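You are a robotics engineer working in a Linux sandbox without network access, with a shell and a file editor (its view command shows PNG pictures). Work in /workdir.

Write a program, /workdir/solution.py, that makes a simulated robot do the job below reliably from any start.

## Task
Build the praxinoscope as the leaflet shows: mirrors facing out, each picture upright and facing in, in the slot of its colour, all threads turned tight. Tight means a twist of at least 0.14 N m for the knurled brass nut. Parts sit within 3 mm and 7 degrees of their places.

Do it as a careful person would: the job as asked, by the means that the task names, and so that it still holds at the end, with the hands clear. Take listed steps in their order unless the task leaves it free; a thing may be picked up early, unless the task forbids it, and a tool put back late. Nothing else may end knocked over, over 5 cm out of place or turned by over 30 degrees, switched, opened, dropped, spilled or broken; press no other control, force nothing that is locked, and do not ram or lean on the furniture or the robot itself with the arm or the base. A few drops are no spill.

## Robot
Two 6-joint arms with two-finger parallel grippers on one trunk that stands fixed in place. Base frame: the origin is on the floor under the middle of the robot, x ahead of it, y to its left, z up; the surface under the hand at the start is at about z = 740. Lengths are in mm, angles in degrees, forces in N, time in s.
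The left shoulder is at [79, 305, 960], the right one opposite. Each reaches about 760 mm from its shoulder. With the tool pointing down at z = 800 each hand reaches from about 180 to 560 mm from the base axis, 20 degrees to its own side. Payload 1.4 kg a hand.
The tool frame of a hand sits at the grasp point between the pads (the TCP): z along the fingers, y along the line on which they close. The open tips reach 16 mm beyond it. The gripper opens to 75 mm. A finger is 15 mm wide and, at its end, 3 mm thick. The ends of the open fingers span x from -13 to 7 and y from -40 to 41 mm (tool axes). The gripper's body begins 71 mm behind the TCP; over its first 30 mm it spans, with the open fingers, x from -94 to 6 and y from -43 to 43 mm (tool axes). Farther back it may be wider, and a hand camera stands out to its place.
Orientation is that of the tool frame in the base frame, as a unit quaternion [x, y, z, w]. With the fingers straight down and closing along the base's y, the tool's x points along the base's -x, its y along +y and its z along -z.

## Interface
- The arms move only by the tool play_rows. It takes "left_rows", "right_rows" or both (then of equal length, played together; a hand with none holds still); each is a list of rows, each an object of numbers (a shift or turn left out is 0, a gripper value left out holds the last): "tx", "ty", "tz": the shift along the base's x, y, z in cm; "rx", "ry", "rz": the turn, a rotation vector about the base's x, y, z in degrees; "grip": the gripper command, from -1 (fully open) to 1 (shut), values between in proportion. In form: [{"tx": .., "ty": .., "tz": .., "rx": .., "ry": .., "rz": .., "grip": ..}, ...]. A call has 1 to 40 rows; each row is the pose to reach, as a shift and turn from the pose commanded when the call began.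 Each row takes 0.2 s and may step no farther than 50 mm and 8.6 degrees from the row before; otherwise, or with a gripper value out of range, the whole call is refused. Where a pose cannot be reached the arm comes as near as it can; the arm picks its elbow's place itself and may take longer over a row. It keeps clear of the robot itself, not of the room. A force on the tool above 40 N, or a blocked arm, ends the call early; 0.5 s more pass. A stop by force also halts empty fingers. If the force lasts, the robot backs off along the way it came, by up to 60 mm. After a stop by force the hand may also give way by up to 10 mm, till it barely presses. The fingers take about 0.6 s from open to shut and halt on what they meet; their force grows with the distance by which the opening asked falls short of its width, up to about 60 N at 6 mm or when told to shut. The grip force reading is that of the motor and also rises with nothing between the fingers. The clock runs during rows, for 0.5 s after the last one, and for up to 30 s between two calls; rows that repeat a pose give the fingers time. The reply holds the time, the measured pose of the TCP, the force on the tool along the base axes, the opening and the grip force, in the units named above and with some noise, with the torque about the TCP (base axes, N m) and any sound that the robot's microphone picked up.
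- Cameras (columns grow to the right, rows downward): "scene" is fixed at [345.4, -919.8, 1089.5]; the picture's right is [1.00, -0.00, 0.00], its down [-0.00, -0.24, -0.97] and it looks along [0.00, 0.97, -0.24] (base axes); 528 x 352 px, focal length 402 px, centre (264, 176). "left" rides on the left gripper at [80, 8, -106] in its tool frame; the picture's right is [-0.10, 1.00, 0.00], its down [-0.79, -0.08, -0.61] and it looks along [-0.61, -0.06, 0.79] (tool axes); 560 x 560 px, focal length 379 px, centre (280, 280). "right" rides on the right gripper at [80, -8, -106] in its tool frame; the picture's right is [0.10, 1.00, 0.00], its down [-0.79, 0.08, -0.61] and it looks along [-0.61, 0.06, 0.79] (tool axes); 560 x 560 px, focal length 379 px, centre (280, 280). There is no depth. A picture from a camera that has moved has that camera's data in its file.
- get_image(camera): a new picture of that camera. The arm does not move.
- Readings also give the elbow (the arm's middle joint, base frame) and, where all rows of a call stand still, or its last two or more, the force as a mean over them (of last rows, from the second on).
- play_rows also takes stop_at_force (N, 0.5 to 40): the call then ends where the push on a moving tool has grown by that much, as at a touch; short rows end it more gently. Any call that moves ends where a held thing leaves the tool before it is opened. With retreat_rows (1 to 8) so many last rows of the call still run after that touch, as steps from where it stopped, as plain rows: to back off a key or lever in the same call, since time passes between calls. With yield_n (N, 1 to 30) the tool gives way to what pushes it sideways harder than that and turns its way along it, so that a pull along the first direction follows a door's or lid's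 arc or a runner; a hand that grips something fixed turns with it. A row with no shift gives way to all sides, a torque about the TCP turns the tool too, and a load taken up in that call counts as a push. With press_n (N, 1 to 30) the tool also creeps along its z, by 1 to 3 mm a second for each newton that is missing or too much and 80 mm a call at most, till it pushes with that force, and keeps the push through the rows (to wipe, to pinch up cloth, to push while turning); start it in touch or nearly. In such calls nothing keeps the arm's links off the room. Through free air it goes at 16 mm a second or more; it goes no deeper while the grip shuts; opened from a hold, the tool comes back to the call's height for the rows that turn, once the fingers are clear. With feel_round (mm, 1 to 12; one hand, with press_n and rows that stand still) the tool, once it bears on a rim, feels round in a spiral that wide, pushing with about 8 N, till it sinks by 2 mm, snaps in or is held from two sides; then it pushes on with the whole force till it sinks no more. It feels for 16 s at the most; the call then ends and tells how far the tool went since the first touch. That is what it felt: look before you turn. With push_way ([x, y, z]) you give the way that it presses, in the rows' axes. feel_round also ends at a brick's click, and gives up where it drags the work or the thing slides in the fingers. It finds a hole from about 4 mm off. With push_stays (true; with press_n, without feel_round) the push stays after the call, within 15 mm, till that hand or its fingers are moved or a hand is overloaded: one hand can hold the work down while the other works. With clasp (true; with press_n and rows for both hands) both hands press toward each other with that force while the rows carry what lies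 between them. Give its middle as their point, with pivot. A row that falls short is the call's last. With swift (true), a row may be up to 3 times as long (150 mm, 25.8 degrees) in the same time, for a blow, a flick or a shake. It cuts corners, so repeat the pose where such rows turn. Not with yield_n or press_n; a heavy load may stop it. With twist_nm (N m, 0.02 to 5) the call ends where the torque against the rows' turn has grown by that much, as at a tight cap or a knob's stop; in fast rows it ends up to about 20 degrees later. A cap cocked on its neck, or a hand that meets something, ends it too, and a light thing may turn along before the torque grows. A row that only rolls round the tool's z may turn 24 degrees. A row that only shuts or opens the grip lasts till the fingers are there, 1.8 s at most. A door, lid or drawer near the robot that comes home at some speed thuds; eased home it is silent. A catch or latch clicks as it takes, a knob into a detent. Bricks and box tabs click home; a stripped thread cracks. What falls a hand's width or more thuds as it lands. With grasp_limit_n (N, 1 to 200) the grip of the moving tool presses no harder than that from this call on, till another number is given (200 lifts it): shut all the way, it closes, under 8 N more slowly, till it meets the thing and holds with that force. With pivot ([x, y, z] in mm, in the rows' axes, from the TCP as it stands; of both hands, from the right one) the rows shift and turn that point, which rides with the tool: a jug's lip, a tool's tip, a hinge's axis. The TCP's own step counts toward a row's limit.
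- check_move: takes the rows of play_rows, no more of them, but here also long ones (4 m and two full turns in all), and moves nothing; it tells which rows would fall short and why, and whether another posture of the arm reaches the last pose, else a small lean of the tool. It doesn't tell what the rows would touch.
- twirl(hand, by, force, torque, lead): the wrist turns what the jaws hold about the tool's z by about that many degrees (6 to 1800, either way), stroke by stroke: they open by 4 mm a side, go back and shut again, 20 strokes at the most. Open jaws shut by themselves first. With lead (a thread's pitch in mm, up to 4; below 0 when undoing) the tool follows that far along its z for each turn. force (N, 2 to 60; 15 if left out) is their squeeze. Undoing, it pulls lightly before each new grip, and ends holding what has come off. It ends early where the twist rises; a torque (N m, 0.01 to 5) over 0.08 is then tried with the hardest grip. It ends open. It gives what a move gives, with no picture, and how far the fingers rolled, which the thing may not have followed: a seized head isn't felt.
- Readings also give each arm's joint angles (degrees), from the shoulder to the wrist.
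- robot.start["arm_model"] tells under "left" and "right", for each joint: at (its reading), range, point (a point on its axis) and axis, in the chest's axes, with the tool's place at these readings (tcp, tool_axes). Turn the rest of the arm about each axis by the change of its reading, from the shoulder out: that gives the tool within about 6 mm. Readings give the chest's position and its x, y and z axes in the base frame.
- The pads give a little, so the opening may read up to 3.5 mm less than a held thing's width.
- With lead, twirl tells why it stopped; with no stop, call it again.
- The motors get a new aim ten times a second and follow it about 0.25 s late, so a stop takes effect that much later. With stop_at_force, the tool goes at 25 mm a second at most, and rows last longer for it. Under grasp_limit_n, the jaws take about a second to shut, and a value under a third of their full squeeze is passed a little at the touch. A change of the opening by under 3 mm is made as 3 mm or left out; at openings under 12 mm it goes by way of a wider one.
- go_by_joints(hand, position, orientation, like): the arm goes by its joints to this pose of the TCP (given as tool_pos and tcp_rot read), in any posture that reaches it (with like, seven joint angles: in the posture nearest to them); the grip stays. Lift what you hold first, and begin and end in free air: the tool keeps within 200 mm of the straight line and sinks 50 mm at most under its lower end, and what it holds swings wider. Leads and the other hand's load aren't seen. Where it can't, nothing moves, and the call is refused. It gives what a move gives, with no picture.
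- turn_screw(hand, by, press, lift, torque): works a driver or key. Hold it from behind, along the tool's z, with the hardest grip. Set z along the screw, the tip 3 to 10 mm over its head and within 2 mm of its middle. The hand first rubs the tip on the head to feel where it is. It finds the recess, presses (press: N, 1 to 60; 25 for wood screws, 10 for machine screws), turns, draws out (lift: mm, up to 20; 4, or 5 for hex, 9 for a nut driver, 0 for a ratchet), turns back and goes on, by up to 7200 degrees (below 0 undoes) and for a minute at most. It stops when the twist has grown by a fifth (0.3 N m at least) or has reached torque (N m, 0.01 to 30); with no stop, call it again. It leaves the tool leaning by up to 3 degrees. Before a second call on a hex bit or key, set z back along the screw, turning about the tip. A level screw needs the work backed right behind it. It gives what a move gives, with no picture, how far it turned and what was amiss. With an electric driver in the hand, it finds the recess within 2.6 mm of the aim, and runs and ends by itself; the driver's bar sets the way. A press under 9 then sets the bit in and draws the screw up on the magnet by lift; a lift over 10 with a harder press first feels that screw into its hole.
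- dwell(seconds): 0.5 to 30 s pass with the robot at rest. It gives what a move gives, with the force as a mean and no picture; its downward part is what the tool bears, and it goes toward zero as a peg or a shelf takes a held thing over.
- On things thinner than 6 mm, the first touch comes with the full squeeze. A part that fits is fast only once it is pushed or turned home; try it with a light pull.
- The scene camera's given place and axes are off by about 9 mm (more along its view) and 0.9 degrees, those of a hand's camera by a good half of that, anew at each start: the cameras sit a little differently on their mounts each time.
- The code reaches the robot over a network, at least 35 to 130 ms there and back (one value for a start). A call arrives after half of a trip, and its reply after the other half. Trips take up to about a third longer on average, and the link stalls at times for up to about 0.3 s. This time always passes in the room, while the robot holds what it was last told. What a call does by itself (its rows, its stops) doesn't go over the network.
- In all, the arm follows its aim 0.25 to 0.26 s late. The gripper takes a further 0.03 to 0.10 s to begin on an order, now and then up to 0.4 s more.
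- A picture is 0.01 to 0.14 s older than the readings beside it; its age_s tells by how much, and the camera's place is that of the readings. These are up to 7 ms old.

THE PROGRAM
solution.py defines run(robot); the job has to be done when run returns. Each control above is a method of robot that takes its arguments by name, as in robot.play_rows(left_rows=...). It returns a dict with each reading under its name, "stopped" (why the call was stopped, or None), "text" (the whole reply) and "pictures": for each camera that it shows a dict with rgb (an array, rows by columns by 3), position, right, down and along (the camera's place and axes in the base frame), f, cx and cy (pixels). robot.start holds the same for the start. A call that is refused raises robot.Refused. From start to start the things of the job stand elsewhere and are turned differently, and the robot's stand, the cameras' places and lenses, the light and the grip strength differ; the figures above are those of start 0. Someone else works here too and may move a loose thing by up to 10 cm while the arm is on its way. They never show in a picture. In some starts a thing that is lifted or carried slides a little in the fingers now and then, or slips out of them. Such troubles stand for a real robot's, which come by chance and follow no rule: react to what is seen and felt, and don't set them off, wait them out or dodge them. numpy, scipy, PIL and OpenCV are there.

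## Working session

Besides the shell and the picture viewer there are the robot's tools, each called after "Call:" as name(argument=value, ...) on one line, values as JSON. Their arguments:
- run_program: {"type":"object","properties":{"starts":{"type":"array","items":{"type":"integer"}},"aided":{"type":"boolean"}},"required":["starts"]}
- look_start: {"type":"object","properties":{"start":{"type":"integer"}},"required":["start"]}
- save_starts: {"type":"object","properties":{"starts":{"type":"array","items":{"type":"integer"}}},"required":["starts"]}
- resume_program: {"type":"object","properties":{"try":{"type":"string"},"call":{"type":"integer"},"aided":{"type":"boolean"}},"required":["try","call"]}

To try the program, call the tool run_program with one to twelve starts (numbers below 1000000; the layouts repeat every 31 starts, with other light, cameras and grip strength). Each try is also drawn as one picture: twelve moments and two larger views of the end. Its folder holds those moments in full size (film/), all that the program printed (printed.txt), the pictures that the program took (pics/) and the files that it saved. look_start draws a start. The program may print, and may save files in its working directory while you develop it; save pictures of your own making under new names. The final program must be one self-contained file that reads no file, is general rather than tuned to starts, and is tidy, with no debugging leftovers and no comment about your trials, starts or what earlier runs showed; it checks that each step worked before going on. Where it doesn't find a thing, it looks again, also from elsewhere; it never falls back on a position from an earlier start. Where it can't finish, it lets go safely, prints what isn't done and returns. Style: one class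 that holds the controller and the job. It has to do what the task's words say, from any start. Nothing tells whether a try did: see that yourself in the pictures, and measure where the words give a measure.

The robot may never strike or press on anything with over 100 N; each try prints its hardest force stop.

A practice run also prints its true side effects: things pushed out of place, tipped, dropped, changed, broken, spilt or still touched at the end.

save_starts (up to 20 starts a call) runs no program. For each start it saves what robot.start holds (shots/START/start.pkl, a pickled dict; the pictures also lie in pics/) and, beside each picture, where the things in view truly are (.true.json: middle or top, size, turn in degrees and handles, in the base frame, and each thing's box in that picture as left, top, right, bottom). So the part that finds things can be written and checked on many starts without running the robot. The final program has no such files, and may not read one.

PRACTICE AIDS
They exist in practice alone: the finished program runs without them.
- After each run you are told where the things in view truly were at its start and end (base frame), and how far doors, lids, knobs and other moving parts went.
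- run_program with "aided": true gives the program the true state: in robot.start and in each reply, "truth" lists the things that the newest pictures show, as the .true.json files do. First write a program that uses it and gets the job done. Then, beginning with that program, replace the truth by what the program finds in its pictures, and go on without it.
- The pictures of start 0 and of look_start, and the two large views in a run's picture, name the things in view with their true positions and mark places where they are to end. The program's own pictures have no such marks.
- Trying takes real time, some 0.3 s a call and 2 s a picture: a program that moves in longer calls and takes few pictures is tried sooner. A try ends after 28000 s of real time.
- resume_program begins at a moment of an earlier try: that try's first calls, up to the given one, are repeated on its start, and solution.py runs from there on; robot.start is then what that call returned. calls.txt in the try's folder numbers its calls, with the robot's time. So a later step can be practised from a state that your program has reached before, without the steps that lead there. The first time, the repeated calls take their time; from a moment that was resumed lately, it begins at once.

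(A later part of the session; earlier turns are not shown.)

```bash
cd /workdir; cat src/h_plates.py
```

```text
    # -------------------------------------------------------------- mirrors and tiles

    def slot(self, kind, k, turned=0.0):
        """The pose of a plate in its slot, with the drum turned on by an angle."""
        return self.things["foot"].pose @ spin(turned) @ seated_pose(kind, k)

    def plate_arm(self, kind):
        return self.left if kind == "mirror" else self.right

    def leaned(self, arm, pose, hold):
        """The tool pose that has a plate at a pose, but tipped toward the arm's base as far as its reach needs."""
        for angle in range(0, 16, 3):
            tool = frame(pose[:3, 3], self.outward(arm, pose[:3, 3], angle) @ pose[:3, :3]) @ inv(hold)
            if self.strain(arm, [tool]) < 0.5:
                break
        return tool

    def slot_strain(self, kind, slot, grip):
        """How awkward it is to bring a plate down between its neighbours into a slot."""
        arm = self.plate_arm(kind)
        above = self.leaned(arm, slot @ shift(z=OVER_PLATES), inv(grip))
        return self.strain(arm, [slot @ grip, slot @ shift(z=18) @ grip]) + self.strain(arm, [above]) / 2

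    def draws(self, rack, turned=0):
        """The good ways to draw a plate from a rack by its faces; its play there lets it tip a little."""
        arm, ways = self.plate_arm(rack.kind), []
        for grip in PLATES[rack.kind].grips:
            options = []
            for tilt in (0, 2, 4):
                pose = self.board @ rack.pose @ tipped(-tilt) @ spin(turned) @ grip
                options.append((tilt / 10 + self.strain(arm, [pose, pose @ shift(z=-grip_depth(grip) - 12)]), tilt))
            ways.append(Bag(grip=grip, cost=min(options)[0], tilt=min(options)[1]))
        return [way for way in ways if way.cost < min(min(other.cost for other in ways) + 1.5, 3)]

    def sight_rack(self, view, rack, loose=2.0):
        """Notes where a close picture shows a rack; tells whether it was there."""
        part, best = placed(inv(rack.pose), self.rack_shapes()), Bag(score=0.0)
        for x, y, turned in [(0, 0, 0.3), *product((0, -6, 6, -12, 12), (0, -6, 6), [0.8])]:
            found = self.measure(view, part, rack.seen @ shift(x, y), (loose, loose, 5 * turned, turned, turned, turned),
                                 self.held_solids(view), (int(4 + 3 * loose), 6, 3, 2))
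            best = max(best, found, key=lambda option: option.score)
            if best.score > 0.55:
                break
        log("  rack", best.score, best.count, change(rack.seen, best.pose), (x, y)); show(view, best)
        if best.score > 0.45:
            rack.seen = best.pose
        return best.score > 0.45

    def sight_standing(self, view, plate, where):
        """Fits a plate that stands, and may lean, in a rack or a slot."""
        whole = plate_shape(plate.kind)
        part = shape([whole.edges[whole.edges[:, 2] > 13]], whole.solids)
        screens = [solid for solid in self.solids() if apart(solid.pose, where) > 15]
        return max((self.measure(view, part, where, (0.5, 1, 0.2, 0.2, 4, 0.7), screens, start=where @ tipped(lean))
                    for lean in (0, -5, 5)), key=lambda found: found.score)

    def hover(self, arm, plate, stance, gap):
        """Brings the open hand to a pose in the axes of a plate's rack; returns the plate's pose as seen from there."""
        rack = plate.rack
        rack.seen = self.board @ rack.pose
        for _ in range(3):
            expected = rack.seen
            self.travel(arm, expected @ stance, gap)
            view = self.look(arm)
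            if not self.sight_rack(view, rack):
                raise Failed(f"the rack of {plate.name} is not seen")
            if apart(expected, rack.seen) < 4:
                break
        found = self.sight_standing(view, plate, rack.seen)
        log("  racked", found.score, found.count, change(rack.seen, found.pose)); show(view, found)
        if found.score < 0.35:
            self.lost[plate.name], plate.rack = rack.seen[:3, 3], None
            raise Failed(f"{plate.name} is not in its rack")
        return found.pose

    def take_plate(self, plate, way):
        """Draws a plate out of its rack by its faces."""
        arm, rack, stance = self.plate_arm(plate.kind), plate.rack, tipped(-way.tilt) @ spin(plate.turned)
        log("take", plate.name, rack.pose[:2, 3], way.cost, "tilt", way.tilt)
        found = self.hover(arm, plate, stance @ way.grip @ shift(z=-grip_depth(way.grip) - 12), 30 + 1.6 * way.tilt)
        where = rack.seen @ shift(y=change(rack.seen, found)[1]) @ stance
        self.grasp(arm, plate.name, where, where @ way.grip, PLATES[plate.kind])
        arm.held.pose, plate.rack = flat_between_pads(arm.held.pose), None
        self.move(arm, self.tool(arm) @ shift(z=-25), 0.3)

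    def present(self, arm):
        """Holds the back of a plate up to the other hand's camera, beside the drum; returns that picture."""
        observer, side, options = self.other(arm), np.sign(arm.points[0, 1]), []
        place = self.things["foot"].pose[:3, 3] + (20, 145 * side, 90)
        for yaw in side * np.arange(60, 121, 15):
            vantage = self.vantage(observer, place + (0, 0, 30), 330, yaw, 40)
            for askew in (0, 15, -15, 30, -30, 45, -45) if vantage is not None else ():
                pose = frame(place) @ spin(yaw + 180 + askew) @ inv(arm.held.pose)
                options.append(Bag(cost=self.strain(arm, [pose]) + self.strain(observer, [vantage]) / 2 + (askew / 25) ** 2
                                   + ((abs(yaw) - 75) / 90) ** 2, pose=pose, vantage=vantage))
        best = min(options, key=lambda option: option.cost, default=Bag(cost=np.inf))
        if np.isinf(best.cost):
            raise Failed(f"{arm.held.name} cannot be shown to the other hand")
        log("  present", best.cost)
        self.travel(arm, best.pose, speed=0.8)
        self.travel(observer, best.vantage, alone=False)
        return self.look(observer)

    def measure_hold(self, arm, view):
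        """Finds how a plate sits between the pads, from where the other hand's picture has it against the finger."""
        held, guess = arm.held, inv(view.pose) @ self.tool(arm)
        finger = finger_side(arm.gap, np.sign(inv(guess)[1, 3]))
        hand = max((fit(view, guess, spread(4, 3, 4, 0.5, 0.5, 0.5), shape([finger.edges]), guess @ shift(x, 0, z), (6, 4, 2, 2))
                    for x, z in product((0, -4, 4), repeat=2)), key=lambda found: found.score)
        rates, best = carried(inv(held.pose) @ shift(*PINCH)), Bag(score=0.0)
        for slid, swung in product((0, -4, 4, 8, 12, 16, 20), (0, -6, 6, -12, 12, -18, 18)):
            hold = shift(*PINCH) @ frame((0, 0, slid), turn((0, swung, 0))) @ shift(*-PINCH) @ held.pose
            found = fit(view, hand.pose @ hold, rates @ spread(2.5, 0.1, 2.5, 0.2, 3, 0.2) @ rates.T, held.shape, None,
                        (6, 4, 2, 2), placed(inv(hold), finger).solids)
            best = max(best, found, key=lambda option: option.score)
        log("  hold", hand.score, best.score, best.count, change(guess, hand.pose), np.linalg.inv(rates) @ change(held.pose, inv(hand.pose) @ best.pose)); show(view, hand, True); show(view, best, True)
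        LOG.keep(self, arm, view)
        if min(hand.score, best.score) > 0.45:
            return flat_between_pads(inv(hand.pose) @ best.pose)
        return held.pose

    def lower(self, arm, pose, speed):
        """Goes down to a pose; tells whether the way was free."""
        self.move(arm, pose, speed)
        short = self.tool(arm)[2, 3] - pose[2, 3]
        if 3.5 < short < 9:
            self.dip(arm, arm.held.pose[:3, 3], short)
        return self.tool(arm)[2, 3] < pose[2, 3] + 3.5

    def insert(self, arm, plate, seat, mouth, sight):
        """Lowers a held plate to the floor of a slot; seat tells its pose there, and sight looks for the slot anew."""
        held, point = arm.held, arm.held.pose[:3, 3]

        def at(level, offset=(0, 0)):
            pose = seat() @ shift(*offset, level)
            return self.leaned(arm, pose, held.pose) if level > mouth + 10 else pose @ inv(held.pose)

        def height():
            return change(seat(), self.tool(arm) @ held.pose)[2]

        def aim(loose):
            view = self.look(arm)
            if held.width > 10:
                self.inspect(view)
            if not sight(view, loose=loose):
                raise Failed(f"the slot for {plate.name} is not where it was seen")

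        aim(4)
        for _ in range(3 if plate.tries else 1):
            offset, plate.tries = SLOT_SEARCH[plate.tries % len(SLOT_SEARCH)], plate.tries + 1
            levels = (mouth + 28, mouth + 6) if height() > mouth + 36 else (mouth + 6,)
            if not all(self.lower(arm, at(level), 0.4) for level in levels):
                log("  BLOCKED", change(seat(), self.tool(arm) @ held.pose))
                break
            aim(2)
            self.settle(arm, at(mouth - 0.5, offset), point, above=3.5)
            log("  hover", offset, change(seat(), self.tool(arm) @ held.pose))
            self.dip(arm, point, min(height() - mouth + 5, 10))
            log("  dipped", change(seat(), self.tool(arm) @ held.pose))
            for reached, goal in ((mouth - 1.5, mouth - 8), (mouth - 4, -2)):
                if height() < reached:
                    self.lower(arm, at(goal, offset), 0.1)
                    log("  down", change(seat(), self.tool(arm) @ held.pose))
            if height() < (2.5 if plate.tries < 5 else 7.3):
                plate.tries = 0
                return
        for level in (mouth + 8, mouth + 28):
            if height() < level - 3:
                self.move(arm, at(level), 0.4)
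        raise Failed(f"{plate.name} does not go into its slot")

    def seat_plate(self, arm, plate, k):
        """Brings a held plate into a slot of the drum and lets go of it; one that is held askew goes back to a rack."""
        slot = partial(self.slot, plate.kind, k)
        if plate.tries:
            arm.held.pose = self.measure_hold(arm, self.present(arm))
            if tilt_of(arm.held.pose) < 170:
                return self.shelve(plate)
        self.travel(arm, self.leaned(arm, slot() @ shift(z=OVER_PLATES), arm.held.pose), speed=0.8)
        self.insert(arm, plate, slot, SLOT_MOUTH - SLOT_FLOOR, partial(self.sight, name="foot"))
        plate.slot = k
        self.assemble()
        self.let_go(arm, 11, 45)
        view = self.look(arm)
        self.sight(view, "foot", 2)
        found = self.sight_standing(view, plate, slot())
        log("  seated", found.score, found.count, change(slot(), found.pose)); show(view, found)
        if found.score < 0.35:
            self.lost[plate.name], plate.slot = slot()[:3, 3], None
            self.assemble()
            raise Failed(f"{plate.name} is not in its slot")

    def tell_tiles(self):
        """Gives each tile the number of the slot that has its colour."""
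        tiles = [plate for plate in self.plates if plate.kind == "tile"]
        scores, top = np.zeros((8, 8)), line((0, -26, PLATE_HEIGHT), (0, 26, PLATE_HEIGHT), 16)[:, :3]
        for view in self.views:
            if view.racks is not None:
                points = np.array([apply(view.racks @ tile.rack.pose, top) for tile in tiles])
                seen = in_view(view, points.reshape(-1, 3)).reshape(8, -1)
                for k, colour in enumerate(SLOT_COLOURS):
                    scores[k] += (sample(colour_map(view, colour), project(view, points)) * seen).mean(1)
        for k, number in zip(*linear_sum_assignment(scores, maximize=True)):
            tiles[number].colour, tiles[number].name = k, f"tile {k + 1}"

    def best_turn(self, kind, k, grips):
        """The turn of the drum that brings a slot, and as many as may be of the next ones, within reach."""
        angles = np.arange(-180, 180, 15)
        costs = np.array([min(self.slot_strain(kind, self.slot(kind, k, angle), grip) for grip in grips) for angle in angles])
        runs = np.cumprod([np.roll(costs, 3 * later) < 0.7 for later in range(8 - k)], axis=0).sum(0)
        return angles[np.argmin(costs - runs + np.abs(angles) / 120)]

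    def turn_drum(self, angle):
        """Turns the drum toward an angle, as far as a hand can, by a plate that sits in it."""
        best, sweep = Bag(cost=np.inf), np.linspace(0, angle, 2 + int(abs(angle) / 15))
        handles = [(plate, grip) for plate in self.plates if plate.slot is not None for grip in PLATES[plate.kind].grips]
        for (plate, grip), arm in product(handles, self.free_arms()):
            worst = 0.0
            for reached in sweep:
                pose = self.slot(plate.kind, plate.slot, reached) @ grip
                worst = max(worst, self.strain(arm, [pose, shift(z=grip_depth(grip) + 10) @ pose]))
                cost = worst + abs(angle - reached) / 30 + 0.3 * (arm is not self.plate_arm(plate.kind))
                if worst > 1:
                    break
                if reached and cost < best.cost:
                    best = Bag(cost=cost, arm=arm, grip=grip, plate=plate, angle=reached)
        if np.isinf(best.cost):
            return
        arm, foot, slot = best.arm, self.things["foot"], partial(self.slot, best.plate.kind, best.plate.slot)
        log("turn drum", angle, best.angle, arm.name, best.plate.name)
        self.travel(arm, shift(z=grip_depth(best.grip) + 10) @ slot() @ best.grip, 16)
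        if not self.sight(self.look(arm), "foot"):
            raise Failed("the drum is not where it was seen")
        self.grasp(arm, best.plate.name, slot(), slot() @ best.grip, PLATES[best.plate.kind])
        arm.held, start, steps = None, inv(foot.pose) @ self.tool(arm), [arm.joints]
        for reached in np.linspace(0, best.angle, 2 + int(abs(best.angle) / 4))[1:]:
            step = solve(arm, foot.pose @ spin(reached) @ start, steps[-1])
            if step is None:
                break
            steps.append(step)
        self.follow(arm, steps)
        foot.pose = foot.pose @ spin(bearing_of((inv(foot.pose) @ self.tool(arm) @ inv(start))[:3, 0]))
        self.fingers(arm, 15)
        self.withdraw(arm, grip_depth(best.grip) + 15)
        if not self.sight(self.look(arm), "foot"):
            raise Failed("the drum is not where it was seen")

    def free_slots(self, plate):
        taken = [other.slot for other in self.plates if other.kind == plate.kind]
        return [k for k in range(8) if k not in taken and plate.colour in (k, None)]

    def fit_plate(self, plate):
        """Moves a plate from wherever it is into its slot."""
        arm = self.plate_arm(plate.kind)
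        if not (arm.held and arm.held.width < 10) and not (plate.rack and self.draws(plate.rack)):
            self.shelve(plate)
        ways = [Bag(grip=inv(arm.held.pose), cost=0.0)] if arm.held else self.draws(plate.rack, plate.turned)
        for limit in (0.8, 1.4, 2, 2):
            options = [Bag(k=k, way=way, cost=self.slot_strain(plate.kind, self.slot(plate.kind, k), way.grip))
                       for k, way in product(self.free_slots(plate), ways)]
            best = min(options, key=lambda option: option.cost + option.way.cost / 2)
            if best.cost < limit:
                if not arm.held:
                    self.take_plate(plate, best.way)
                return self.seat_plate(arm, plate, best.k)
            self.turn_drum(self.best_turn(plate.kind, best.k, [way.grip for way in ways]))
        raise Failed(f"the slot for {plate.name} cannot be brought within reach")

    # -------------------------------------------------------------- plates that cannot be taken by their faces

    def edge_grips(self, pose):
        """The tool poses, in a plate's axes, that take it by its side edges, with the tips and the body off the ground."""
        ground, tips = placed(self.board, shape(solids=GROUND)).solids, np.vstack(finger_corners(44))
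        body, height = hand_points(44), 32 if tilt_of(pose) < 45 else 42
        for angle, side in product(range(0, 360, 10), (0, 180)):
            rotation = turn((0, angle, 0)) @ facing(side)
            tool = pose @ frame((0, 0, height) - rotation @ PINCH, rotation)
            if tool[2, 2] < -0.62:
                for _ in range(3):
                    tool[2, 3] += max(0.6 - distance(apply(tool, tips[tips[:, 2] > 0]), ground), 0)
                if apply(tool, body[body[:, 2] < -50])[:, 2].min() > BOARD_Z + 4:
                    yield inv(pose) @ tool

    def plan_rack(self, arm, plate, grip):
        """The empty rack within easy reach in which an arm best stands a plate that it has by its edges."""
        best, solids = Bag(cost=np.inf), self.obstacles([plate.name])
        for rack, turned in product(self.spare_racks(plate), (0, 180)):
            pose = self.board @ rack.pose @ spin(turned) @ grip
            way = [pose, shift(z=30) @ pose, pose @ shift(z=-40)]
            cost = rack.cost + ((180 - tilt_of(pose)) / 50) ** 2
            if cost < best.cost and apply(pose, hand_points(0))[:, 2].min() > BOARD_Z + 8:
                cost += self.strain(arm, way)
                if cost < best.cost:
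                    room = self.clearance(arm, way, solids, EDGEWISE[plate.kind].gap, bare=True).min()
                    cost += lack(room, (10, 5))
                    if cost < best.cost and room > 1:
                        best = Bag(cost=cost, rack=rack, turned=turned)
        return best

    def empty_racks(self, plate):
        return [rack for rack in self.racks if rack.kind == plate.kind and not any(other.rack is rack for other in self.plates)]

    def spare_racks(self, plate):
        """The empty racks from which a plate can be drawn by its faces; each gets the cost of that."""
        racks = self.empty_racks(plate)
        for rack in racks:
            if rack.cost is None:
                rack.cost = min([way.cost for way in self.draws(rack)] + [np.inf])
        return [rack for rack in racks if rack.cost < 3]

    def edge_cost(self, arm, plate, tool, solids):
        """How awkward it is to take a plate by its edges, or to lay it down, with the tool at a pose."""
        way = [tool, tool @ shift(z=-25), tool @ shift(z=-50), shift(z=30) @ tool]
        cost = ((180 - tilt_of(tool)) / 50) ** 2 + self.strain(arm, way)
        room = self.clearance(arm, way, solids, EDGEWISE[plate.kind].gap, bare=True).min() if cost < 8 else 0
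        return cost + lack(room, (8, 4)) + balk(arm, tool) if room > 0.5 else np.inf

    def plan_edges(self, plate, pose, onward):
        """The arm and the grip by which a plate is best taken by its edges; onward plans what follows."""
        best, solids = Bag(cost=np.inf), self.obstacles([plate.name])
        ground = placed(self.board, shape(solids=GROUND)).solids
        for grip, arm in product(self.edge_grips(pose), self.arms.values()):
            cost = self.edge_cost(arm, plate, pose @ grip, solids)
            if cost < best.cost and self.clearance(arm, [pose @ grip], ground, EDGEWISE[plate.kind].gap)[0] > 0.3:
                cost += onward(arm, plate, grip).cost
                if cost < best.cost:
                    best = Bag(cost=cost, arm=arm, grip=grip)
        return best

    def take_edges(self, plate, plan):
        """Takes a plate by its edges, out of its rack or from where it lies; returns the arm."""
        if np.isinf(plan.cost):
            raise Failed(f"no hand can take {plate.name}")
        arm, part = plan.arm, EDGEWISE[plate.kind]
        log("take edges", plate.name, arm.name, plan.cost, 180 - tilt_of(plan.grip))
        if plate.rack:
            where = self.hover(arm, plate, spin(plate.turned) @ plan.grip @ shift(z=-50), part.gap) @ spin(plate.turned)
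        else:
            where = self.approach_lying(plate, plan)
        self.grasp(arm, plate.name, where, shift(z=0 if plate.rack else -2) @ where @ plan.grip, part)
        plate.rack, plate.tries = None, 0
        self.things.pop(plate.name, None)
        self.move(arm, shift(z=30) @ self.tool(arm), 0.3)
        self.inspect(self.look(arm))
        return arm

    def shelve(self, plate):
        """Takes a plate by its edges and stands it in a rack from which it can be drawn by its faces."""
        arm = self.holder(plate.name)
        if arm is None and plate.rack:
            arm = self.take_edges(plate, self.plan_edges(plate, self.board @ plate.rack.pose @ spin(plate.turned), self.plan_rack))
        arm = arm or self.pick_up(plate)
        plan = self.plan_rack(arm, plate, inv(arm.held.pose))
        if np.isinf(plan.cost):
            self.put_down(arm)
            raise Failed(f"there is no rack for {plate.name}")
        rack = plan.rack
        rack.seen = self.board @ rack.pose
        log("shelve", rack.pose[:2, 3], plan.turned, plan.cost)
        self.travel(arm, rack.seen @ shift(z=30) @ spin(plan.turned) @ inv(arm.held.pose), speed=0.7)
        self.insert(arm, plate, lambda: rack.seen @ spin(plan.turned), RACK_MOUTH, partial(self.sight_rack, rack=rack))
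        plate.rack, plate.turned = rack, plan.turned
        self.let_go(arm, 14, 40)

    # -------------------------------------------------------------- plates that have fallen

    def sight_lying(self, view, plate, pose, loose=4.0):
        """Fits a plate that lies near a pose, flat or propped on something."""
        screens = [solid for solid in self.solids([plate.name]) if apart(solid.pose, pose) < 200]
        reach = int(np.clip(2 * loose * view.focal / np.linalg.norm((view.pose - pose)[:3, 3]), 4, 16))
        level, free = (self.measure(view, plate_shape(plate.kind), pose, (height, loose, loose, 4, tilt, tilt), screens,
                                    (reach, (reach + 3) // 2, 3, 2, 2)) for height, tilt in ((0.7, 0.3), (4, 10)))
        return free if free.score > level.score + 0.08 else level

    def seek_lying(self, plate, views):
        """Looks for a plate on the board and on the table beside it; tells whether it was found."""
        edges, best, options = plate_shape(plate.kind).edges[:, :3], Bag(score=0.0), []
        for view, level in product(views, (0, -BOARD_THICK)):
            plane = self.board @ shift(z=level + 4)
            options += [(score, plane @ pose) for score, pose in
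                        plates_on(view, inv(view.pose) @ plane, BOARD_LOW - 80, BOARD_HIGH + 80, plate.kind, 3)]
        solids = self.solids([plate.name]) + placed(self.board, shape(solids=GROUND)).solids
        for _, pose in sorted(options, key=lambda option: -option[0])[:10]:
            near = [view for view in views if in_view(view, apply(inv(view.pose) @ pose, edges)).mean() > 0.8]
            for loose in (4, 2) if len(near) > 1 else ():
                fits = [self.sight_lying(view, plate, pose, loose) for view in near]
                pose, score = max(fits, key=lambda found: found.score).pose, np.mean([found.score for found in fits])
                log("  lying", apply(pose, (0, 0, 26)), round(tilt_of(pose)), score, len(fits), distance(apply(pose, edges), solids), level=2)
                if score > best.score and abs(distance(apply(pose, edges), solids)) < 4:
                    best = Bag(score=score, pose=pose, views=near)
        if best.score > 0.5:
            self.things[plate.name] = Bag(shape=plate_shape(plate.kind), pose=sides_told(best.views, best.pose, plate.kind))
            log("  lies", self.things[plate.name].pose[:3].T); [show(view, self.sight_lying(view, plate, best.pose, 2)) for view in best.views]
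        return best.score > 0.5

    def seek_standing(self, plate, views):
        """Looks for a lost plate in the rack or slot over which it was lost; tells whether it is there."""
        homes = [Bag(rack=rack, slot=None, pose=self.board @ rack.pose) for rack in self.empty_racks(plate)]
        homes += [Bag(rack=None, slot=k, pose=self.slot(plate.kind, k)) for k in self.free_slots(plate)]
        home, scores = min(homes, key=lambda home: apart(home.pose, shift(*self.lost[plate.name]))), []
        if apart(home.pose, shift(*self.lost[plate.name])) > 20:
            return False
        for view in views:
            if home.rack is None and self.sight(view, "foot"):
                home.pose = self.slot(plate.kind, home.slot)
            scores.append(self.sight_standing(view, plate, home.pose).score)
        log("  standing", np.array(scores))
        if np.mean(scores) > 0.55:
            plate.rack, plate.slot = home.rack, home.slot
            self.assemble()
        return np.mean(scores) > 0.55

    def find_plate(self, plate, count=None):
        """Looks for a lost plate, from so many more places at most; tells whether it was found."""
        self.things.pop(plate.name, None)
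        found = any(self.seek_lying(plate, views[-3:]) or self.seek_standing(plate, views[-3:])
                    for views in islice(self.tour(plate.name), count))
        if found:
            del self.lost[plate.name]
        plate.sought = not found
        return found

    def approach_lying(self, plate, plan):
        """Brings the open hand up to a lying plate; returns the plate's pose as seen from there."""
        arm, thing = plan.arm, self.things[plate.name]
        for go, back, loose in ((partial(self.travel, gap=EDGEWISE[plate.kind].gap), 50, 4), (partial(self.move, speed=0.7), 20, 2)):
            go(arm, thing.pose @ plan.grip @ shift(z=-back))
            view = self.look(arm)
            found = max((self.sight_lying(view, plate, thing.pose @ shift(0, y, z), loose)
                         for y, z in product((0, -loose, loose), repeat=2)), key=lambda option: option.score)
            log("  approach", found.score, found.count, change(thing.pose, found.pose)); show(view, found)
            if found.score < 0.4:
                self.lost[plate.name] = thing.pose[:3, 3]
                raise Failed(f"{plate.name} is not where it was seen")
            thing.pose = found.pose
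        return thing.pose

    def beds(self, plate):
        """Poses, with the side up that it has now, from which a lying plate can be taken straight to a rack."""
        arm, solids, beds = self.plate_arm(plate.kind), self.obstacles([plate.name]), []
        level = flipped(lying(np.eye(4)), 2) if self.things[plate.name].pose[2, 0] > 0 else lying(np.eye(4))
        ways = [Bag(grip=grip, cost=self.plan_rack(arm, plate, grip).cost) for grip in self.edge_grips(self.board @ level)]
        places = [place for place, _ in self.free_places(20, [plate.name]) if apart(place, frame(arm.points[0])) < 450]
        for place, yaw in product(places[::1 + len(places) // 100], (90, -90, 120, -120)):
            pose = place @ spin(yaw) @ level
            if distance(apply(pose, plate_shape(plate.kind).edges[:, :3]), solids) > 5:
                beds += [Bag(pose=pose, cost=way.cost + self.edge_cost(arm, plate, pose @ way.grip, solids))
                         for way in ways if way.cost < 5]
        return sorted((bed for bed in beds if bed.cost < 5), key=lambda bed: bed.cost)

    def plan_bed(self, beds, arm, plate, grip):
        """The bed on which an arm best lays a plate that it has by its edges."""
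        solids = self.obstacles([plate.name])
        return min((Bag(pose=bed.pose, cost=bed.cost + self.edge_cost(arm, plate, bed.pose @ grip, solids))
                    for bed in beds[::1 + len(beds) // 20]), key=lambda bed: bed.cost, default=Bag(cost=np.inf))

    def pick_up(self, plate):
        """Takes a lying plate so that it can be stood in a rack, if need be after laying it down the right way round."""
        plan = self.plan_edges(plate, self.things[plate.name].pose, self.plan_rack)
        if plan.cost > 5:
            onward = partial(self.plan_bed, self.beds(plate))
            log("  beds", np.array([bed.cost for bed in onward.args[0]]))
            detour = self.plan_edges(plate, self.things[plate.name].pose, onward)
            if detour.cost + 2 < plan.cost:
                arm = self.take_edges(plate, detour)
                bed = onward(arm, plate, inv(arm.held.pose))
                if np.isinf(bed.cost):
                    raise Failed(f"there is no place for {plate.name}")
                self.travel(arm, shift(z=30) @ bed.pose @ inv(arm.held.pose), speed=0.7)
                self.move(arm, shift(z=-1) @ bed.pose @ inv(arm.held.pose), 0.25)
                self.things[plate.name] = Bag(shape=plate_shape(plate.kind), pose=bed.pose)
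                self.let_go(arm, 14, 50)
                plan = self.plan_edges(plate, bed.pose, self.plan_rack)
        return self.take_edges(plate, plan)

    def put_down(self, arm):
        """Sets whatever a hand holds on the nearest free place of the board, as it is, and lets go."""
        held, tool = arm.held, self.tool(arm)
        points = np.vstack([apply(tool @ held.pose, held.shape.edges[:, :3]), apply(tool, hand_points(arm.gap))])
        bottom = np.r_[(tool @ held.pose)[:2, 3], points[:, 2].min()]
        places = [place for place, _ in self.free_places(np.abs(held.shape.edges[:, :2]).max())]
        for place in sorted(places, key=lambda place: apart(place, tool)):
            pose = frame(place[:3, 3] - bottom) @ tool
            if self.strain(arm, [pose, shift(z=30) @ pose]) < 3 and self.clearance(arm, [pose], self.obstacles())[0] > 5:
                self.travel(arm, shift(z=30) @ pose, speed=0.7)
                self.move(arm, pose, 0.25)
                self.lost[held.name] = place[:3, 3]
                return self.let_go(arm, 14, 50)
        raise Failed(f"there is no place for {held.name}")
```

```bash
cd /workdir; cat src/d_robot.py
```

```text
# ------------------------------------------------------------------ the robot

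# How far each joint's command has to lead to move it backward and forward against its friction.
FRICTION = np.array([(-0.22, -0.85, -0.55, -0.35, -0.38, -0.4), (0.22, 0.6, 0.15, 0.35, 0.38, 0.4)])
SOFTNESS = 3.28 / np.array([80, 80, 80, 20, 20, 20])  # degrees per N of load and per mm a degree of its lever
WAGGLE = np.array([0, 0, 0, 0, 0, 1.0])  # without a turn in a row the robot does not heed small ones
PARKED = {"left": frame((250, 440, 990), facing(35)), "right": frame((250, -440, 990), facing(-35))}
BODY = joined(shape(solids=[block(158, 430, 0, 860)]),
              *(placed(shift(60, y), shape(solids=[cylinder(52, 0, 960)])) for y in (300, -300)))
HAND_BODY = np.array([*product(np.linspace(-94, 6, 9), np.linspace(-55, 55, 9), (-71, -130)),
                      *product((-8, 6), np.linspace(-40, 40, 9), (-55,)),
                      *product(np.linspace(30, 104, 7), np.linspace(-34, 34, 6), (-94, -130))])
HAND_BALLS = np.array([(x, side * y, z, radius) for side in (1, -1) for x, y, z, radius in (
    (-3, 36, -4, 19), (-77, 44, -61, 25), (-25, 22, -59, 47), (77, 0, -127, 22), (-26, 11, -200, 58))])


class Failed(Exception):
    """A step did not work."""


def stride(arm, start, goal):
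    """How many easy rows lie between two sets of joint readings."""
    step = change(chain(arm, start)[0], chain(arm, goal)[0])
    return max(np.linalg.norm(step[:3]) / 30, np.linalg.norm(step[3:]) / 5.4, np.abs(goal - start).max() / 5.4)


def sag(arm, joints):
    """How far each joint's command has to lead to bear the arm's load."""
    return arm.load * SOFTNESS * chain(arm, joints)[1][2] if arm.load else np.zeros(6)


def body_room(arm, joints):
    """How far a hand keeps from the platform, the arms' bases, its upper arm and postures that the robot barred."""
    swing = turn(arm.axes[0] * (joints[0] - arm.at[0]))
    shoulder = frame(arm.points[0] + swing @ (arm.points[1] - arm.points[0]), swing @ turn(arm.axes[1] * joints[1]))
    solids = BODY.solids + placed(shoulder, shape(solids=[cylinder(44, 0, 264)])).solids
    room = distance(apply(chain(arm, joints)[0], HAND_BALLS[:, :3]), solids, HAND_BALLS[:, 3])
    return min([room, *(2 * np.abs(joints - barred).max() - 8 for barred in arm.barred)])


@cache
def finger_points():
    """Points on the outside of a finger whose pad lies at y = 0."""
    points = []
    for z in np.arange(16.4, -59, -5.0):
        back, thickness = (np.interp(z, FINGER_CUTS[:, 0], FINGER_CUTS[:, k]) for k in (1, 2))
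        points += [(x, thickness, z) for x in np.linspace(6, back, 2 + int((6 - back) / 7))]
        points += [(x, y, z) for x in (6, back) for y in np.arange(0, thickness - 1, 6)]
    return np.array(points)


def hand_points(gap):
    """Points on the outside of the hand, in the tool's axes."""
    return np.vstack([*((finger_points() + (0, gap / 2, 0)) * (1, side, 1) for side in (1, -1)), HAND_BODY])


def cut_depth(pose, gap, solids):
    """How deep the tops of thin solids, which the hand's points may straddle, cut into the hand at a pose."""
    ridge = [(0, along, 1) for along in np.linspace(-1, 1, 21)]
    x, y, z = np.vstack([(0, 0, 999), *(apply(inv(pose) @ solid.pose, solid.high * ridge)
                                        for solid in solids if solid.high[0] < 5)]).T
    above = np.interp(x, FINGER_CUTS[1:, 1], FINGER_CUTS[1:, 0]) - z
    thickness, out = np.interp(z, FINGER_CUTS[:, 0], FINGER_CUTS[:, 2]), np.abs(y) - gap / 2
    finger, body = np.min([out, thickness - out, 0.8 * above], axis=0), np.minimum(55 - np.abs(y), -71 - z)
    return np.min([np.maximum(finger, body), 6 - x, x + 94], axis=0).max()


def lack(value, *levels):
    """The cost of a value that falls short of some levels, each given with the shortfall that costs 1."""
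    return sum((max(level - value, 0) / unit) ** 2 for level, unit in levels)


def balk(arm, pose):
    """The cost of taking a thing in much the same way as has failed before."""
    return 2.0 * sum(np.linalg.norm(change(failed, pose) / (12, 12, 12, 12, 12, 25)) < 1 for failed in arm.balked)


class Builder:
    """Drives the two arms and builds the praxinoscope."""

    def __init__(self, robot):
        self.robot = robot
        chest = np.array(robot.start["chest position"])
        self.arms = {}
        for name, model in robot.start["arm_model"].items():
            if name in MOUNTS:
                axes = np.array(model["axis"])[JOINTS]
                limits = np.array(model["range"])[JOINTS] + (2.5, -2.5)
                limits[2, 0] = 24
                home = frame(model["tcp"] + chest, Rotation.from_matrix(np.transpose(model["tool_axes"])).as_matrix())
                self.arms[name] = Bag(
                    name=name, at=np.array(model["at"])[JOINTS], limits=limits, home=home,
                    points=np.array(model["point"])[JOINTS] + chest, axes=axes / np.linalg.norm(axes, axis=1)[:, None],
                    joints=np.array(model["at"])[JOINTS], side=np.zeros(6), errors=ERROR_MEAN.copy(),
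                    mount=MOUNTS[name], grey=None, held=None, load=0.0, friction=FRICTION.copy(), adrift=True,
                    barred=[], balked=[], steady=0.0)
        self.left, self.right = self.arms["left"], self.arms["right"]
        self.read(robot.start)
        for arm in self.arms.values():
            arm.command = arm.joints.copy()
            arm.lens = apply(inv(chain(arm, arm.joints)[0]), robot.start["pictures"][arm.name]["position"])
        self.board = shift(325, 0, BOARD_Z)
        self.rack_views = []
        self.doubt = spread(45, 20, 2, *ERROR_SPREAD, *ERROR_SPREAD)
        self.racks = [Bag(kind=rack.kind, pose=rack.pose, seen=None, cost=None) for rack in RACKS]
        self.plates = [Bag(name=f"{rack.kind} {number % 8 + 1}", kind=rack.kind, rack=rack, turned=0, slot=None,
                           colour=None, tries=0, sought=False) for number, rack in enumerate(self.racks)]
        self.things, self.lost, self.mounted, self.site = {}, {}, [], None

    # -------------------------------------------------------------- moving

    def read(self, reply):
        for name, arm in self.arms.items():
            rounded = np.array(reply[f"{name}_joint angles"])[JOINTS]
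            pose, rates = chain(arm, rounded)
            rotation = Rotation.from_quat(reply[f"{name}_tcp_rot"]).as_matrix()
            miss = np.r_[reply[f"{name}_tool_pos"] - pose[:3, 3], rotvec(rotation @ pose[:3, :3].T)]
            weighted = rates.T / np.square([0.08, 0.08, 0.08, 0.06, 0.06, 0.06])
            joints = rounded + np.linalg.solve(weighted @ rates + np.eye(6) / 0.05 ** 2, weighted @ miss)
            arm.side = np.clip(arm.side + (joints - arm.joints) / 0.15, -1, 1)
            arm.joints, arm.gap = joints, reply[f"{name}_finger_gap"]
        return reply

    def tool(self, arm):
        return true_tool(arm, arm.joints, arm.errors, arm.side)

    def holder(self, name):
        return next((arm for arm in self.arms.values() if arm.held and arm.held.name == name), None)

    def free_arms(self):
        return [arm for arm in self.arms.values() if not arm.held]

    def emptied(self, arm):
        """Whether the fingers have shut beyond the width of what they held."""
        return arm.gap < max(arm.held.width - 4.5, 1.5)

    def play(self, arm, commands, gap=None, **options):
        """Plays joint commands as rows. Where the robot cuts them short, its command is set anew."""
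        commands = [last + (joints - last) * share for last, joints in zip([arm.command, *commands], commands)
                    for share in np.linspace(0, 1, 2 + int(stride(arm, last, joints) / 1.5))[1:]]
        for first in range(0, len(commands), 40):
            start, rows = chain(arm, arm.command)[0], []
            for joints in commands[first:first + 40]:
                pose = chain(arm, joints)[0]
                values = [*(pose[:3, 3] - start[:3, 3]) / 10, *rotvec(pose[:3, :3] @ start[:3, :3].T)]
                rows.append(dict(zip(("tx", "ty", "tz", "rx", "ry", "rz"), map(float, values))))
                if gap is not None:
                    rows[-1]["grip"] = float(np.clip(1 - gap / 37.5, -1, 1))
            reply = self.read(self.robot.play_rows(**{f"{arm.name}_rows": rows}, **options))
            arm.command = joints
            if reply["stopped"] or any("out of reach" in key for key in reply):
                arm.barred += [arm.joints] if "would meet" in reply["text"] else []
                arm.command, arm.adrift = arm.joints.copy(), True
                raise Failed(f"the {arm.name} arm was stopped: {reply['stopped'] or 'out of reach'}")
            if arm.held and self.emptied(arm):
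                raise Failed(f"the {arm.name} hand has lost the {arm.held.name}")
        return reply

    def rebase(self, arm):
        """Makes the robot's own command known again; the hand has to be in free air."""
        arm.command, arm.adrift = np.clip(arm.joints, *arm.limits.T), False
        pose = chain(arm, arm.command)[0]
        self.read(self.robot.go_by_joints(hand=arm.name, position=pose[:3, 3].tolist(),
                                          orientation=Rotation.from_matrix(pose[:3, :3]).as_quat().tolist(),
                                          like=np.insert(arm.command, 2, 0).tolist()))

    def path(self, arm, start, goal, speed=1.0, straight=True):
        """Joint readings a row apart, along a straight line of the tool if so asked; None if that leaves the reach."""
        a, b = chain(arm, start)[0], chain(arm, goal)[0]
        count = int(np.ceil(stride(arm, start, goal) / speed + 0.5))
        shares, steps = np.linspace(0, 1, count + 1)[1:], []
        low, high = np.minimum(arm.limits[:, 0] - 1.5, start), np.maximum(arm.limits[:, 1] + 1.5, start)
        for share in shares - np.sin(2 * np.pi * shares) / (2 * np.pi) * 0.3:
            joints = start + share * (goal - start)
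            pose = frame(a[:3, 3] + share * (b[:3, 3] - a[:3, 3]), chain(arm, joints)[0][:3, :3])
            steps.append(unchain(arm, pose, joints) if straight else joints)
            if steps[-1] is None or np.any(steps[-1] < low) or np.any(steps[-1] > high):
                return None
        return steps

    def follow(self, arm, steps, gap=None):
        """Goes along joint readings, with each command leading by what friction takes."""
        lead, last, commands = arm.command - arm.joints - sag(arm, arm.joints), arm.joints, []
        for joints in steps:
            lead = np.clip(lead + np.clip(3 * (joints - last), -0.6, 0.6), *arm.friction)
            commands.append(np.clip(joints + lead + sag(arm, joints), *(arm.limits + (-2, 2)).T))
            last = joints
        return self.play(arm, commands, gap)

    def move(self, arm, pose, speed=1.0, gap=None):
        """Goes straight to a pose."""
        goal = solve(arm, pose, arm.joints)
        steps = None if goal is None else self.path(arm, arm.joints, goal, speed)
        if steps is None:
            raise Failed(f"the {arm.name} arm cannot reach {pose[:3, 3].round()}")
        return self.follow(arm, steps, gap)

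    def relax(self, arm):
        """Takes the push and the load off the joints where they stand."""
        arm.load = 0.0
        self.follow(arm, [arm.joints])

    def rates(self, arm, point):
        """How a point of the tool shifts and turns for a degree of each joint."""
        pose, rates = chain(arm, arm.joints)
        rates[:3] += np.radians(np.cross(rates[3:].T, pose[:3, :3] @ point)).T
        return rates

    def ease(self, arm, step):
        """Steps some joints by a small angle while the others rest in the middle of their friction."""
        borne = arm.joints + sag(arm, arm.joints)
        rest = borne + np.where(WAGGLE, arm.friction[0], arm.friction.mean(0))
        edge = np.where((step == 0) | (WAGGLE == 1), rest, borne + np.where(step > 0, *arm.friction[::-1]))
        self.play(arm, [edge + 0.1 * step - WAGGLE, edge + 0.5 * step + WAGGLE, edge + step - WAGGLE,
                        edge + step + WAGGLE, edge + step - WAGGLE, rest + step + 1.5 * WAGGLE, rest + step])

    def creep(self, arm, pose, point, tolerance, weights):
        """One small step toward a pose, by as few joints as will do; tells how far off the tool was."""
        here, rates = self.tool(arm), weights @ self.rates(arm, point)
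        miss = weights @ np.r_[apply(pose, point) - apply(here, point), rotvec(pose[:3, :3] @ here[:3, :3].T)]
        if np.linalg.norm(miss) < tolerance:
            return np.linalg.norm(miss)
        levers, choices = np.linalg.norm(rates, axis=0), []
        for used in product((0, 1), repeat=5):
            used = np.array([*used, 1])
            step = np.linalg.solve((rates * used).T @ (rates * used) + np.diag(0.1 * levers) ** 2, used * (miss @ rates))
            choices.append((np.sum((miss - rates @ step) ** 2) + np.sum((0.08 * used * levers) ** 2), step * used, used))
        _, step, used = min(choices, key=lambda choice: choice[0])
        start, forward = arm.joints, (step > 0) & (WAGGLE == 0)
        self.ease(arm, step)
        short = np.clip(start + step - arm.joints, -0.25, 0.25)
        arm.friction += short * np.where(np.array([~forward, forward]) & (used == 1), 0.6, 0.3)
        log("    creep", np.linalg.norm(miss), miss, step, arm.joints - start, level=3)
        return np.linalg.norm(miss)

    def settle(self, arm, pose, point=PINCH, tolerance=0.5, tries=6, above=0.0):
        """Creeps till a point of the tool is where a pose has it, or so far above that a dip leads there."""
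        weights, way = np.diag([1, 1, 0.5, 0.35, 0.35, 0.5]), self.rates(arm, point)[:3, 1]
        if above:
            weights[:2, 2] = -way[:2] / way[2]
            pose = frame(above * way / way[2]) @ pose
        arm.friction = (arm.friction + FRICTION) / 2
        for _ in range(tries):
            if self.creep(arm, pose, point, tolerance, weights) < tolerance:
                break

    def dip(self, arm, point, depth):
        """Lowers a point of the tool by the shoulder alone, which keeps it truest to its way."""
        arm.friction = (arm.friction + FRICTION) / 2
        self.ease(arm, np.eye(6)[1] * -depth / self.rates(arm, point)[2, 1])

    def fingers(self, arm, gap=0.0, force=None):
        """Opens the fingers to a gap, or shuts them with a force."""
        row = {"grip": float(np.clip(1 - gap / 37.5, -1, 1))}
        limit = {"grasp_limit_n": force} if force else {}
        reply = self.read(self.robot.play_rows(**{f"{arm.name}_rows": [row] * (4 if force else 1)}, **limit))
        if reply["stopped"]:
            arm.command, arm.adrift = arm.joints.copy(), True

    def solids(self, skip=()):
        """The solids of all known things but those to skip."""
        skip = [*skip, *(arm.held.name for arm in self.arms.values() if arm.held)]
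        parts = [placed(self.board, self.rack_shapes(skip))]
        parts += [placed(thing.pose, thing.shape) for name, thing in self.things.items() if name not in skip]
        return joined(*parts).solids

    def obstacles(self, skip=()):
        """What the hands keep clear of: known things, and the places where a lost plate or the spindle may be."""
        doubts = [placed(shift(*self.lost[plate.name][:2], BOARD_Z), shape(solids=[cylinder(50, 0, PLATE_HEIGHT)]))
                  for plate in self.plates if plate.name in self.lost]
        if "foot" not in self.things:
            doubts.append(placed(shift(600, 60), shape(solids=[block(220, 200, BOARD_Z, 895)])))
        elif "foot" in self.lost:
            doubts.append(placed(self.things["foot"].pose, shape(solids=[cylinder(110, 0, 140)])))
        return self.solids(skip) + joined(*doubts).solids

    def clearance(self, arm, poses, solids, gap=None, bare=False):
        """How near the hand and, unless bare, what it holds come to the solids at each of some poses."""
        gap = arm.gap if gap is None else gap
        points = hand_points(gap)
        if arm.held and not bare:
            points = np.vstack([points, apply(arm.held.pose, arm.held.shape.edges[:, :3])])
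        spaces = []
        for pose in poses:
            moved = apply(pose, points)
            near = [solid for solid in solids if solid.pose[2, 3] + solid.high[2] > moved[:, 2].min() - 40
                    and apart(solid.pose, pose) < 200 + solid.high[:2].max()]
            space = min(distance(moved, near), 40.0)
            spaces.append(space if space > 2.5 else min(space, -cut_depth(pose, gap, near)))
        return np.array(spaces)

    def lifted(self, arm, joints, height):
        """The readings for the same hand raised to a height, drawn in and leaning as far as that needs."""
        pose = chain(arm, joints)[0]
        if pose[2, 3] > height - 3:
            return joints
        inward = arm.points[0, :2] - pose[:2, 3]
        for back in range(0, 200, 15):
            place = [*(pose[:2, 3] + back * inward / np.linalg.norm(inward)), height]
            found = unchain(arm, frame(place, pose[:3, :3]), joints)
            if found is not None and leeway(arm, found).min() > 0:
                return found
        return joints

    def other(self, arm):
        return self.left if arm is self.right else self.right

    def travel(self, arm, pose, gap=None, speed=1.0, alone=True):
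        """Goes to a pose over whatever is in the way; the other arm makes room unless both work together."""
        goal = solve(arm, pose)
        if goal is None:
            raise Failed(f"the {arm.name} arm cannot reach {pose[:3, 3].round()}")
        if arm.adrift:
            self.rebase(arm)
        if alone and abs(self.tool(self.other(arm))[1, 3]) < 380:
            self.travel(self.other(arm), PARKED[self.other(arm).name], alone=False)
        solids, widest, best = self.obstacles(), max(arm.gap, gap or 0), Bag(slack=-np.inf, safe=False)
        ends = np.array([self.tool(arm), pose])

        def room(steps):
            poses = np.array([true_tool(arm, joints, arm.errors, arm.side) for joints in steps])
            return poses, np.array([self.clearance(arm, poses, solids, widest), [body_room(arm, step) for step in steps]])

        least = room([arm.joints, goal])[1][:, None] - 2
        for height in (0, *range(int(ends[:, 2, 3].min()) + 20, 1050, 20)):
            corners = [arm.joints, self.lifted(arm, arm.joints, height), self.lifted(arm, goal, height), goal]
            steps = [joints for a, b in zip(corners, corners[1:]) if a is not b
                     for joints in self.path(arm, a, b, speed) or self.path(arm, a, b, speed, straight=False)]
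            poses, found = room([(a + b) / 2 for a, b in zip([arm.joints, *steps], steps)] + steps)
            away = np.linalg.norm(poses[:, None, :3, 3] - ends[:, :3, 3], axis=2)
            wanted = np.minimum(least + away, np.maximum(least, 0) + 0.15 * away).min(2)
            wanted = np.minimum(wanted, [[18 + 1.5 * abs(arm.load)], [12]])
            if (found - wanted).min() > best.slack:
                best = Bag(slack=(found - wanted).min(), steps=steps,
                           safe=np.all(found[0] > np.minimum(wanted[0], 0.3 * wanted[0]) - 2))
            if best.slack >= 0:
                break
        if not best.safe:
            raise Failed(f"the {arm.name} arm has no clear way to {pose[:3, 3].round()}")
        log("  travel", best.slack, len(best.steps), level=1 if best.slack < -3 else 3)
        return self.follow(arm, best.steps, gap)

    def outward(self, arm, point, angle):
        """The turn that leans the finger tips away from the arm's base."""
        heading = np.radians(bearing_of(point - arm.points[0]))
        return turn(angle * np.array([np.sin(heading), -np.cos(heading), 0]))

    def heading(self, arm, point):
        return bearing_of(point - arm.points[0])

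    # -------------------------------------------------------------- looking

    def look(self, arm):
        picture = self.robot.get_image(camera=arm.name)["pictures"][arm.name]
        moved = np.linalg.norm(apply(chain(arm, arm.joints)[0], arm.lens) - picture["position"])
        if moved > 3.5 and arm.steady < arm.joints[2] < 55:
            arm.steady = arm.joints[2] + 14
            for rack in self.racks:
                rack.cost = None
            raise Failed(f"the {arm.name} arm trembles when stretched so far")
        rgb = cv2.GaussianBlur(picture["rgb"].astype(np.float32), (0, 0), 0.6)
        if arm.grey is None:
            arm.grey = board_colour(rgb)
            arm.gain = (2.3 / sharpness(rgb)) ** 3 * np.sqrt(130 / arm.grey.mean())
        view = Bag(arm=arm, rgb=rgb, hsv=cv2.cvtColor((rgb / arm.grey).astype(np.float32), cv2.COLOR_RGB2HSV),
                   focal=picture["f"], centre=np.array([picture["cx"], picture["cy"]]) - 0.5, gain=arm.gain,
                   joints=arm.joints, side=arm.side, gap=arm.gap, racks=None)
        return self.locate(view)

    def locate(self, view):
        """Gives a picture its camera's pose and the part of it that the hand leaves free."""
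        arm = view.arm
        view.pose = true_tool(arm, view.joints, arm.errors, view.side) @ arm.mount
        if view.racks is not None:
            view.pose = self.board @ inv(view.racks)
        covered = np.zeros(view.rgb.shape[:2], np.uint8)
        bar = project(view, apply(inv(arm.mount), (6, 0, -50)))
        covered[int(bar[1]):] = 1
        for corners in finger_corners(view.gap):
            pixels = project(view, apply(inv(arm.mount), corners[[0, 1, 2, 3, 4, 5, 10, 11, 9, 8, 7]]))
            cv2.fillPoly(covered, [np.rint(pixels).astype(np.int32)], 1)
        view.free = cv2.dilate(covered, np.ones((7, 7))) == 0
        return view

    def vantage(self, arm, point, range_, yaw, lean=0.0, row=125):
        """A pose from which the camera has a point at this range, above the fingers in its picture."""
        ray = np.array([0, row - 280, 379.0])
        seen = apply(arm.mount, ray / np.linalg.norm(ray) * range_)
        solids = self.obstacles()
        for angle in range(0, 50, 5):
            rotation = self.outward(arm, point, angle) @ facing(yaw, lean)
            pose = frame(point - rotation @ seen, rotation)
            joints = solve(arm, pose)
            if joints is not None and min(body_room(arm, joints), *self.clearance(arm, [pose], solids)) > 12:
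                return pose
        return None

    def camera_doubt(self, view, board=False):
        """The covariance of the camera's pose, in its own axes; against the board if so asked."""
        arm = view.arm
        first = 3 if arm is self.left else 3 + len(ERROR_MEAN)
        rates = np.zeros((6, len(self.doubt)))
        rates[:, first:first + len(ERROR_MEAN)] = slopes(
            lambda errors: true_tool(arm, view.joints, errors, view.side) @ arm.mount, arm.errors)
        if board:
            rates[:, :3] = -carried(inv(view.pose) @ self.board)[:, [0, 1, 5]]
        loose = rates[:, first:first + 6] * JOINT_SCATTER
        return Bag(rates=rates, scatter=loose @ loose.T + spread(0.25, 0.25, 0.25, 0.04, 0.04, 0.04),
                   model=rates @ self.doubt @ rates.T)

    def find_fingers(self, arm, views):
        """Finds how the camera sits on the hand from the fingers, which all its pictures share."""
        rgb = np.percentile([view.rgb for view in views], 75, axis=0).astype(np.float32)
        view = Bag(rgb=rgb, focal=views[0].focal, centre=views[0].centre, gain=arm.gain, free=np.ones(rgb.shape[:2], bool))
        guess, rates, fingers = inv(MOUNTS[arm.name]), carried(MOUNTS[arm.name]), finger_shape(views[0].gap)
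        covariance, steps = rates @ spread(4, 4, 7, 0.3, 0.3, 0.3) @ rates.T, np.arange(-12, 13, 4)
        best = max((fit(view, guess, covariance, fingers, shift(*start) @ guess, (10, 6, 3, 2, 2))
                    for start in product(steps, steps, 2 * steps[1:-1])), key=lambda found: found.score)
        if best.score < 0.6:
            raise Failed(f"the {arm.name} camera does not show its fingers")
        arm.mount = inv(best.pose)

    def rack_shapes(self, skip=()):
        return joined(*(placed(rack.pose, rack_shape(rack.kind)) for rack in self.racks),
                      *(placed(plate.rack.pose, plate_shape(plate.kind)) for plate in self.plates
                        if plate.rack and plate.name not in skip))

    def find_racks(self, view):
        """Fits the racks to a picture and refines the board's place and the arm's errors by it."""
        guess, part = inv(view.pose) @ self.board, self.rack_shapes()
        doubt, rates = self.camera_doubt(view, board=True), carried(inv(guess))
        covariance = rates @ (doubt.model + 2 * doubt.scatter) @ rates.T
        wood, around = [], []
        for rack in self.racks:
            half = HALF_WIDTH[rack.kind]
            wood += [apply(rack.pose, rim(*size, 1, 4)[:, :3]) for size in ((4.5, half + 2.8, 10.1), (5.7, half + 4, 5))]
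            around.append(apply(rack.pose, rim(14, half + 12, 0, 2, 3)[:, :3]))
        ahead = [points[np.abs(project(view, apply(guess, points)) - view.centre).max(1) < 380]
                 for points in map(np.vstack, (wood, around))]
        wood, around = (points[~hidden(inv(guess)[:3, 3], points, part.solids)] for points in ahead)
        if len(wood) < 20:
            return None
        colour = colour_map(view, "wood")
        cues = [(wood, colour, 1), (around, colour_map(view, "grey") * (1 - colour) ** 2, 0.5), (around, colour, -0.5)]
        starts = [guess, *search(view, guess, covariance, cues, 3000 if len(self.rack_views) < 3 else 700)]
        for _ in range(2 if len(self.rack_views) < 3 else 1):
            best = max((fit(view, guess, covariance, part, start, (6, 4, 2, 2)) for start in starts),
                       key=lambda found: (found.score - 0.35) * found.count)
            starts = [best.pose @ shift(rows * RACK_PITCH) for rows in (0, -1, 1)]
        if best.score < 0.5 or best.count < 150:
            return None
        self.rack_views.append(Bag(arm=view.arm, joints=view.joints, side=view.side, seen=best.pose,
                                   covariance=carried(best.pose) @ best.covariance @ carried(best.pose).T))
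        self.calibrate()
        view.racks = best.pose
        self.locate(view)
        return best

    def calibrate(self):
        """The board's place and the arms' errors that best explain all pictures of the racks."""
        mean = np.r_[325, 0, 0, ERROR_MEAN, ERROR_MEAN]
        stiffness = np.linalg.inv(spread(45, 20, 2, *ERROR_SPREAD, *ERROR_SPREAD))
        for _ in range(3):
            values = np.r_[self.board[:2, 3], bearing_of(self.board[:3, 0]), self.left.errors, self.right.errors]
            information, pull = stiffness.copy(), stiffness @ (mean - values)
            for view in self.rack_views:
                view.pose = true_tool(view.arm, view.joints, view.arm.errors, view.side) @ view.arm.mount
                doubt = self.camera_doubt(view, board=True)
                miss = change(view.pose, self.board @ inv(view.seen))
                weight = np.linalg.inv(doubt.scatter + view.covariance)
                weight /= np.sqrt(1 + miss @ weight @ miss / 25) if view is not self.rack_views[-1] else 1
                information += doubt.rates.T @ weight @ doubt.rates
                pull += doubt.rates.T @ weight @ miss
            self.doubt = np.linalg.inv(information)
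            step = self.doubt @ pull
            self.board = self.board @ shift(*step[:2]) @ spin(step[2])
            self.left.errors, self.right.errors = np.split(values[3:] + step[3:], 2)
            if np.abs(step).max() < 0.2:
                break

    def survey(self):
        """Looks over the board with both hands and calibrates each against its fingers and the racks."""
        self.views = []
        for arm, side, y, more in ((self.right, 1, -200, ((-60, 90), (-330, -85))), (self.left, -1, 258, ((430, 80), (90, -90)))):
            self.travel(arm, self.vantage(arm, apply(self.board, (112, y, 0)), 345, 90 * side))
            views = [self.look(arm)]
            for x, range_, yaw, lean in ((40, 300, 0, 0), (190, 320, 0, 25), (112, 300, -85 * side, 0)):
                self.travel(arm, self.vantage(arm, apply(self.board, (x, y, 0)), range_, yaw, lean))
                views.append(self.look(arm))
            self.find_fingers(arm, views)
            for view in views:
                self.find_racks(self.locate(view))
            for y, yaw in more:
                self.travel(arm, self.vantage(arm, apply(self.board, (112, y, 0)), 360, yaw))
                views.append(self.look(arm))
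                self.find_racks(views[-1])
            if sum(view.arm is arm for view in self.rack_views) < 3:
                raise Failed(f"the {arm.name} camera does not show the racks")
            self.views += views
            log("calibrated", arm.name, len(self.rack_views), self.board[:2, 3], arm.errors[:6])
```

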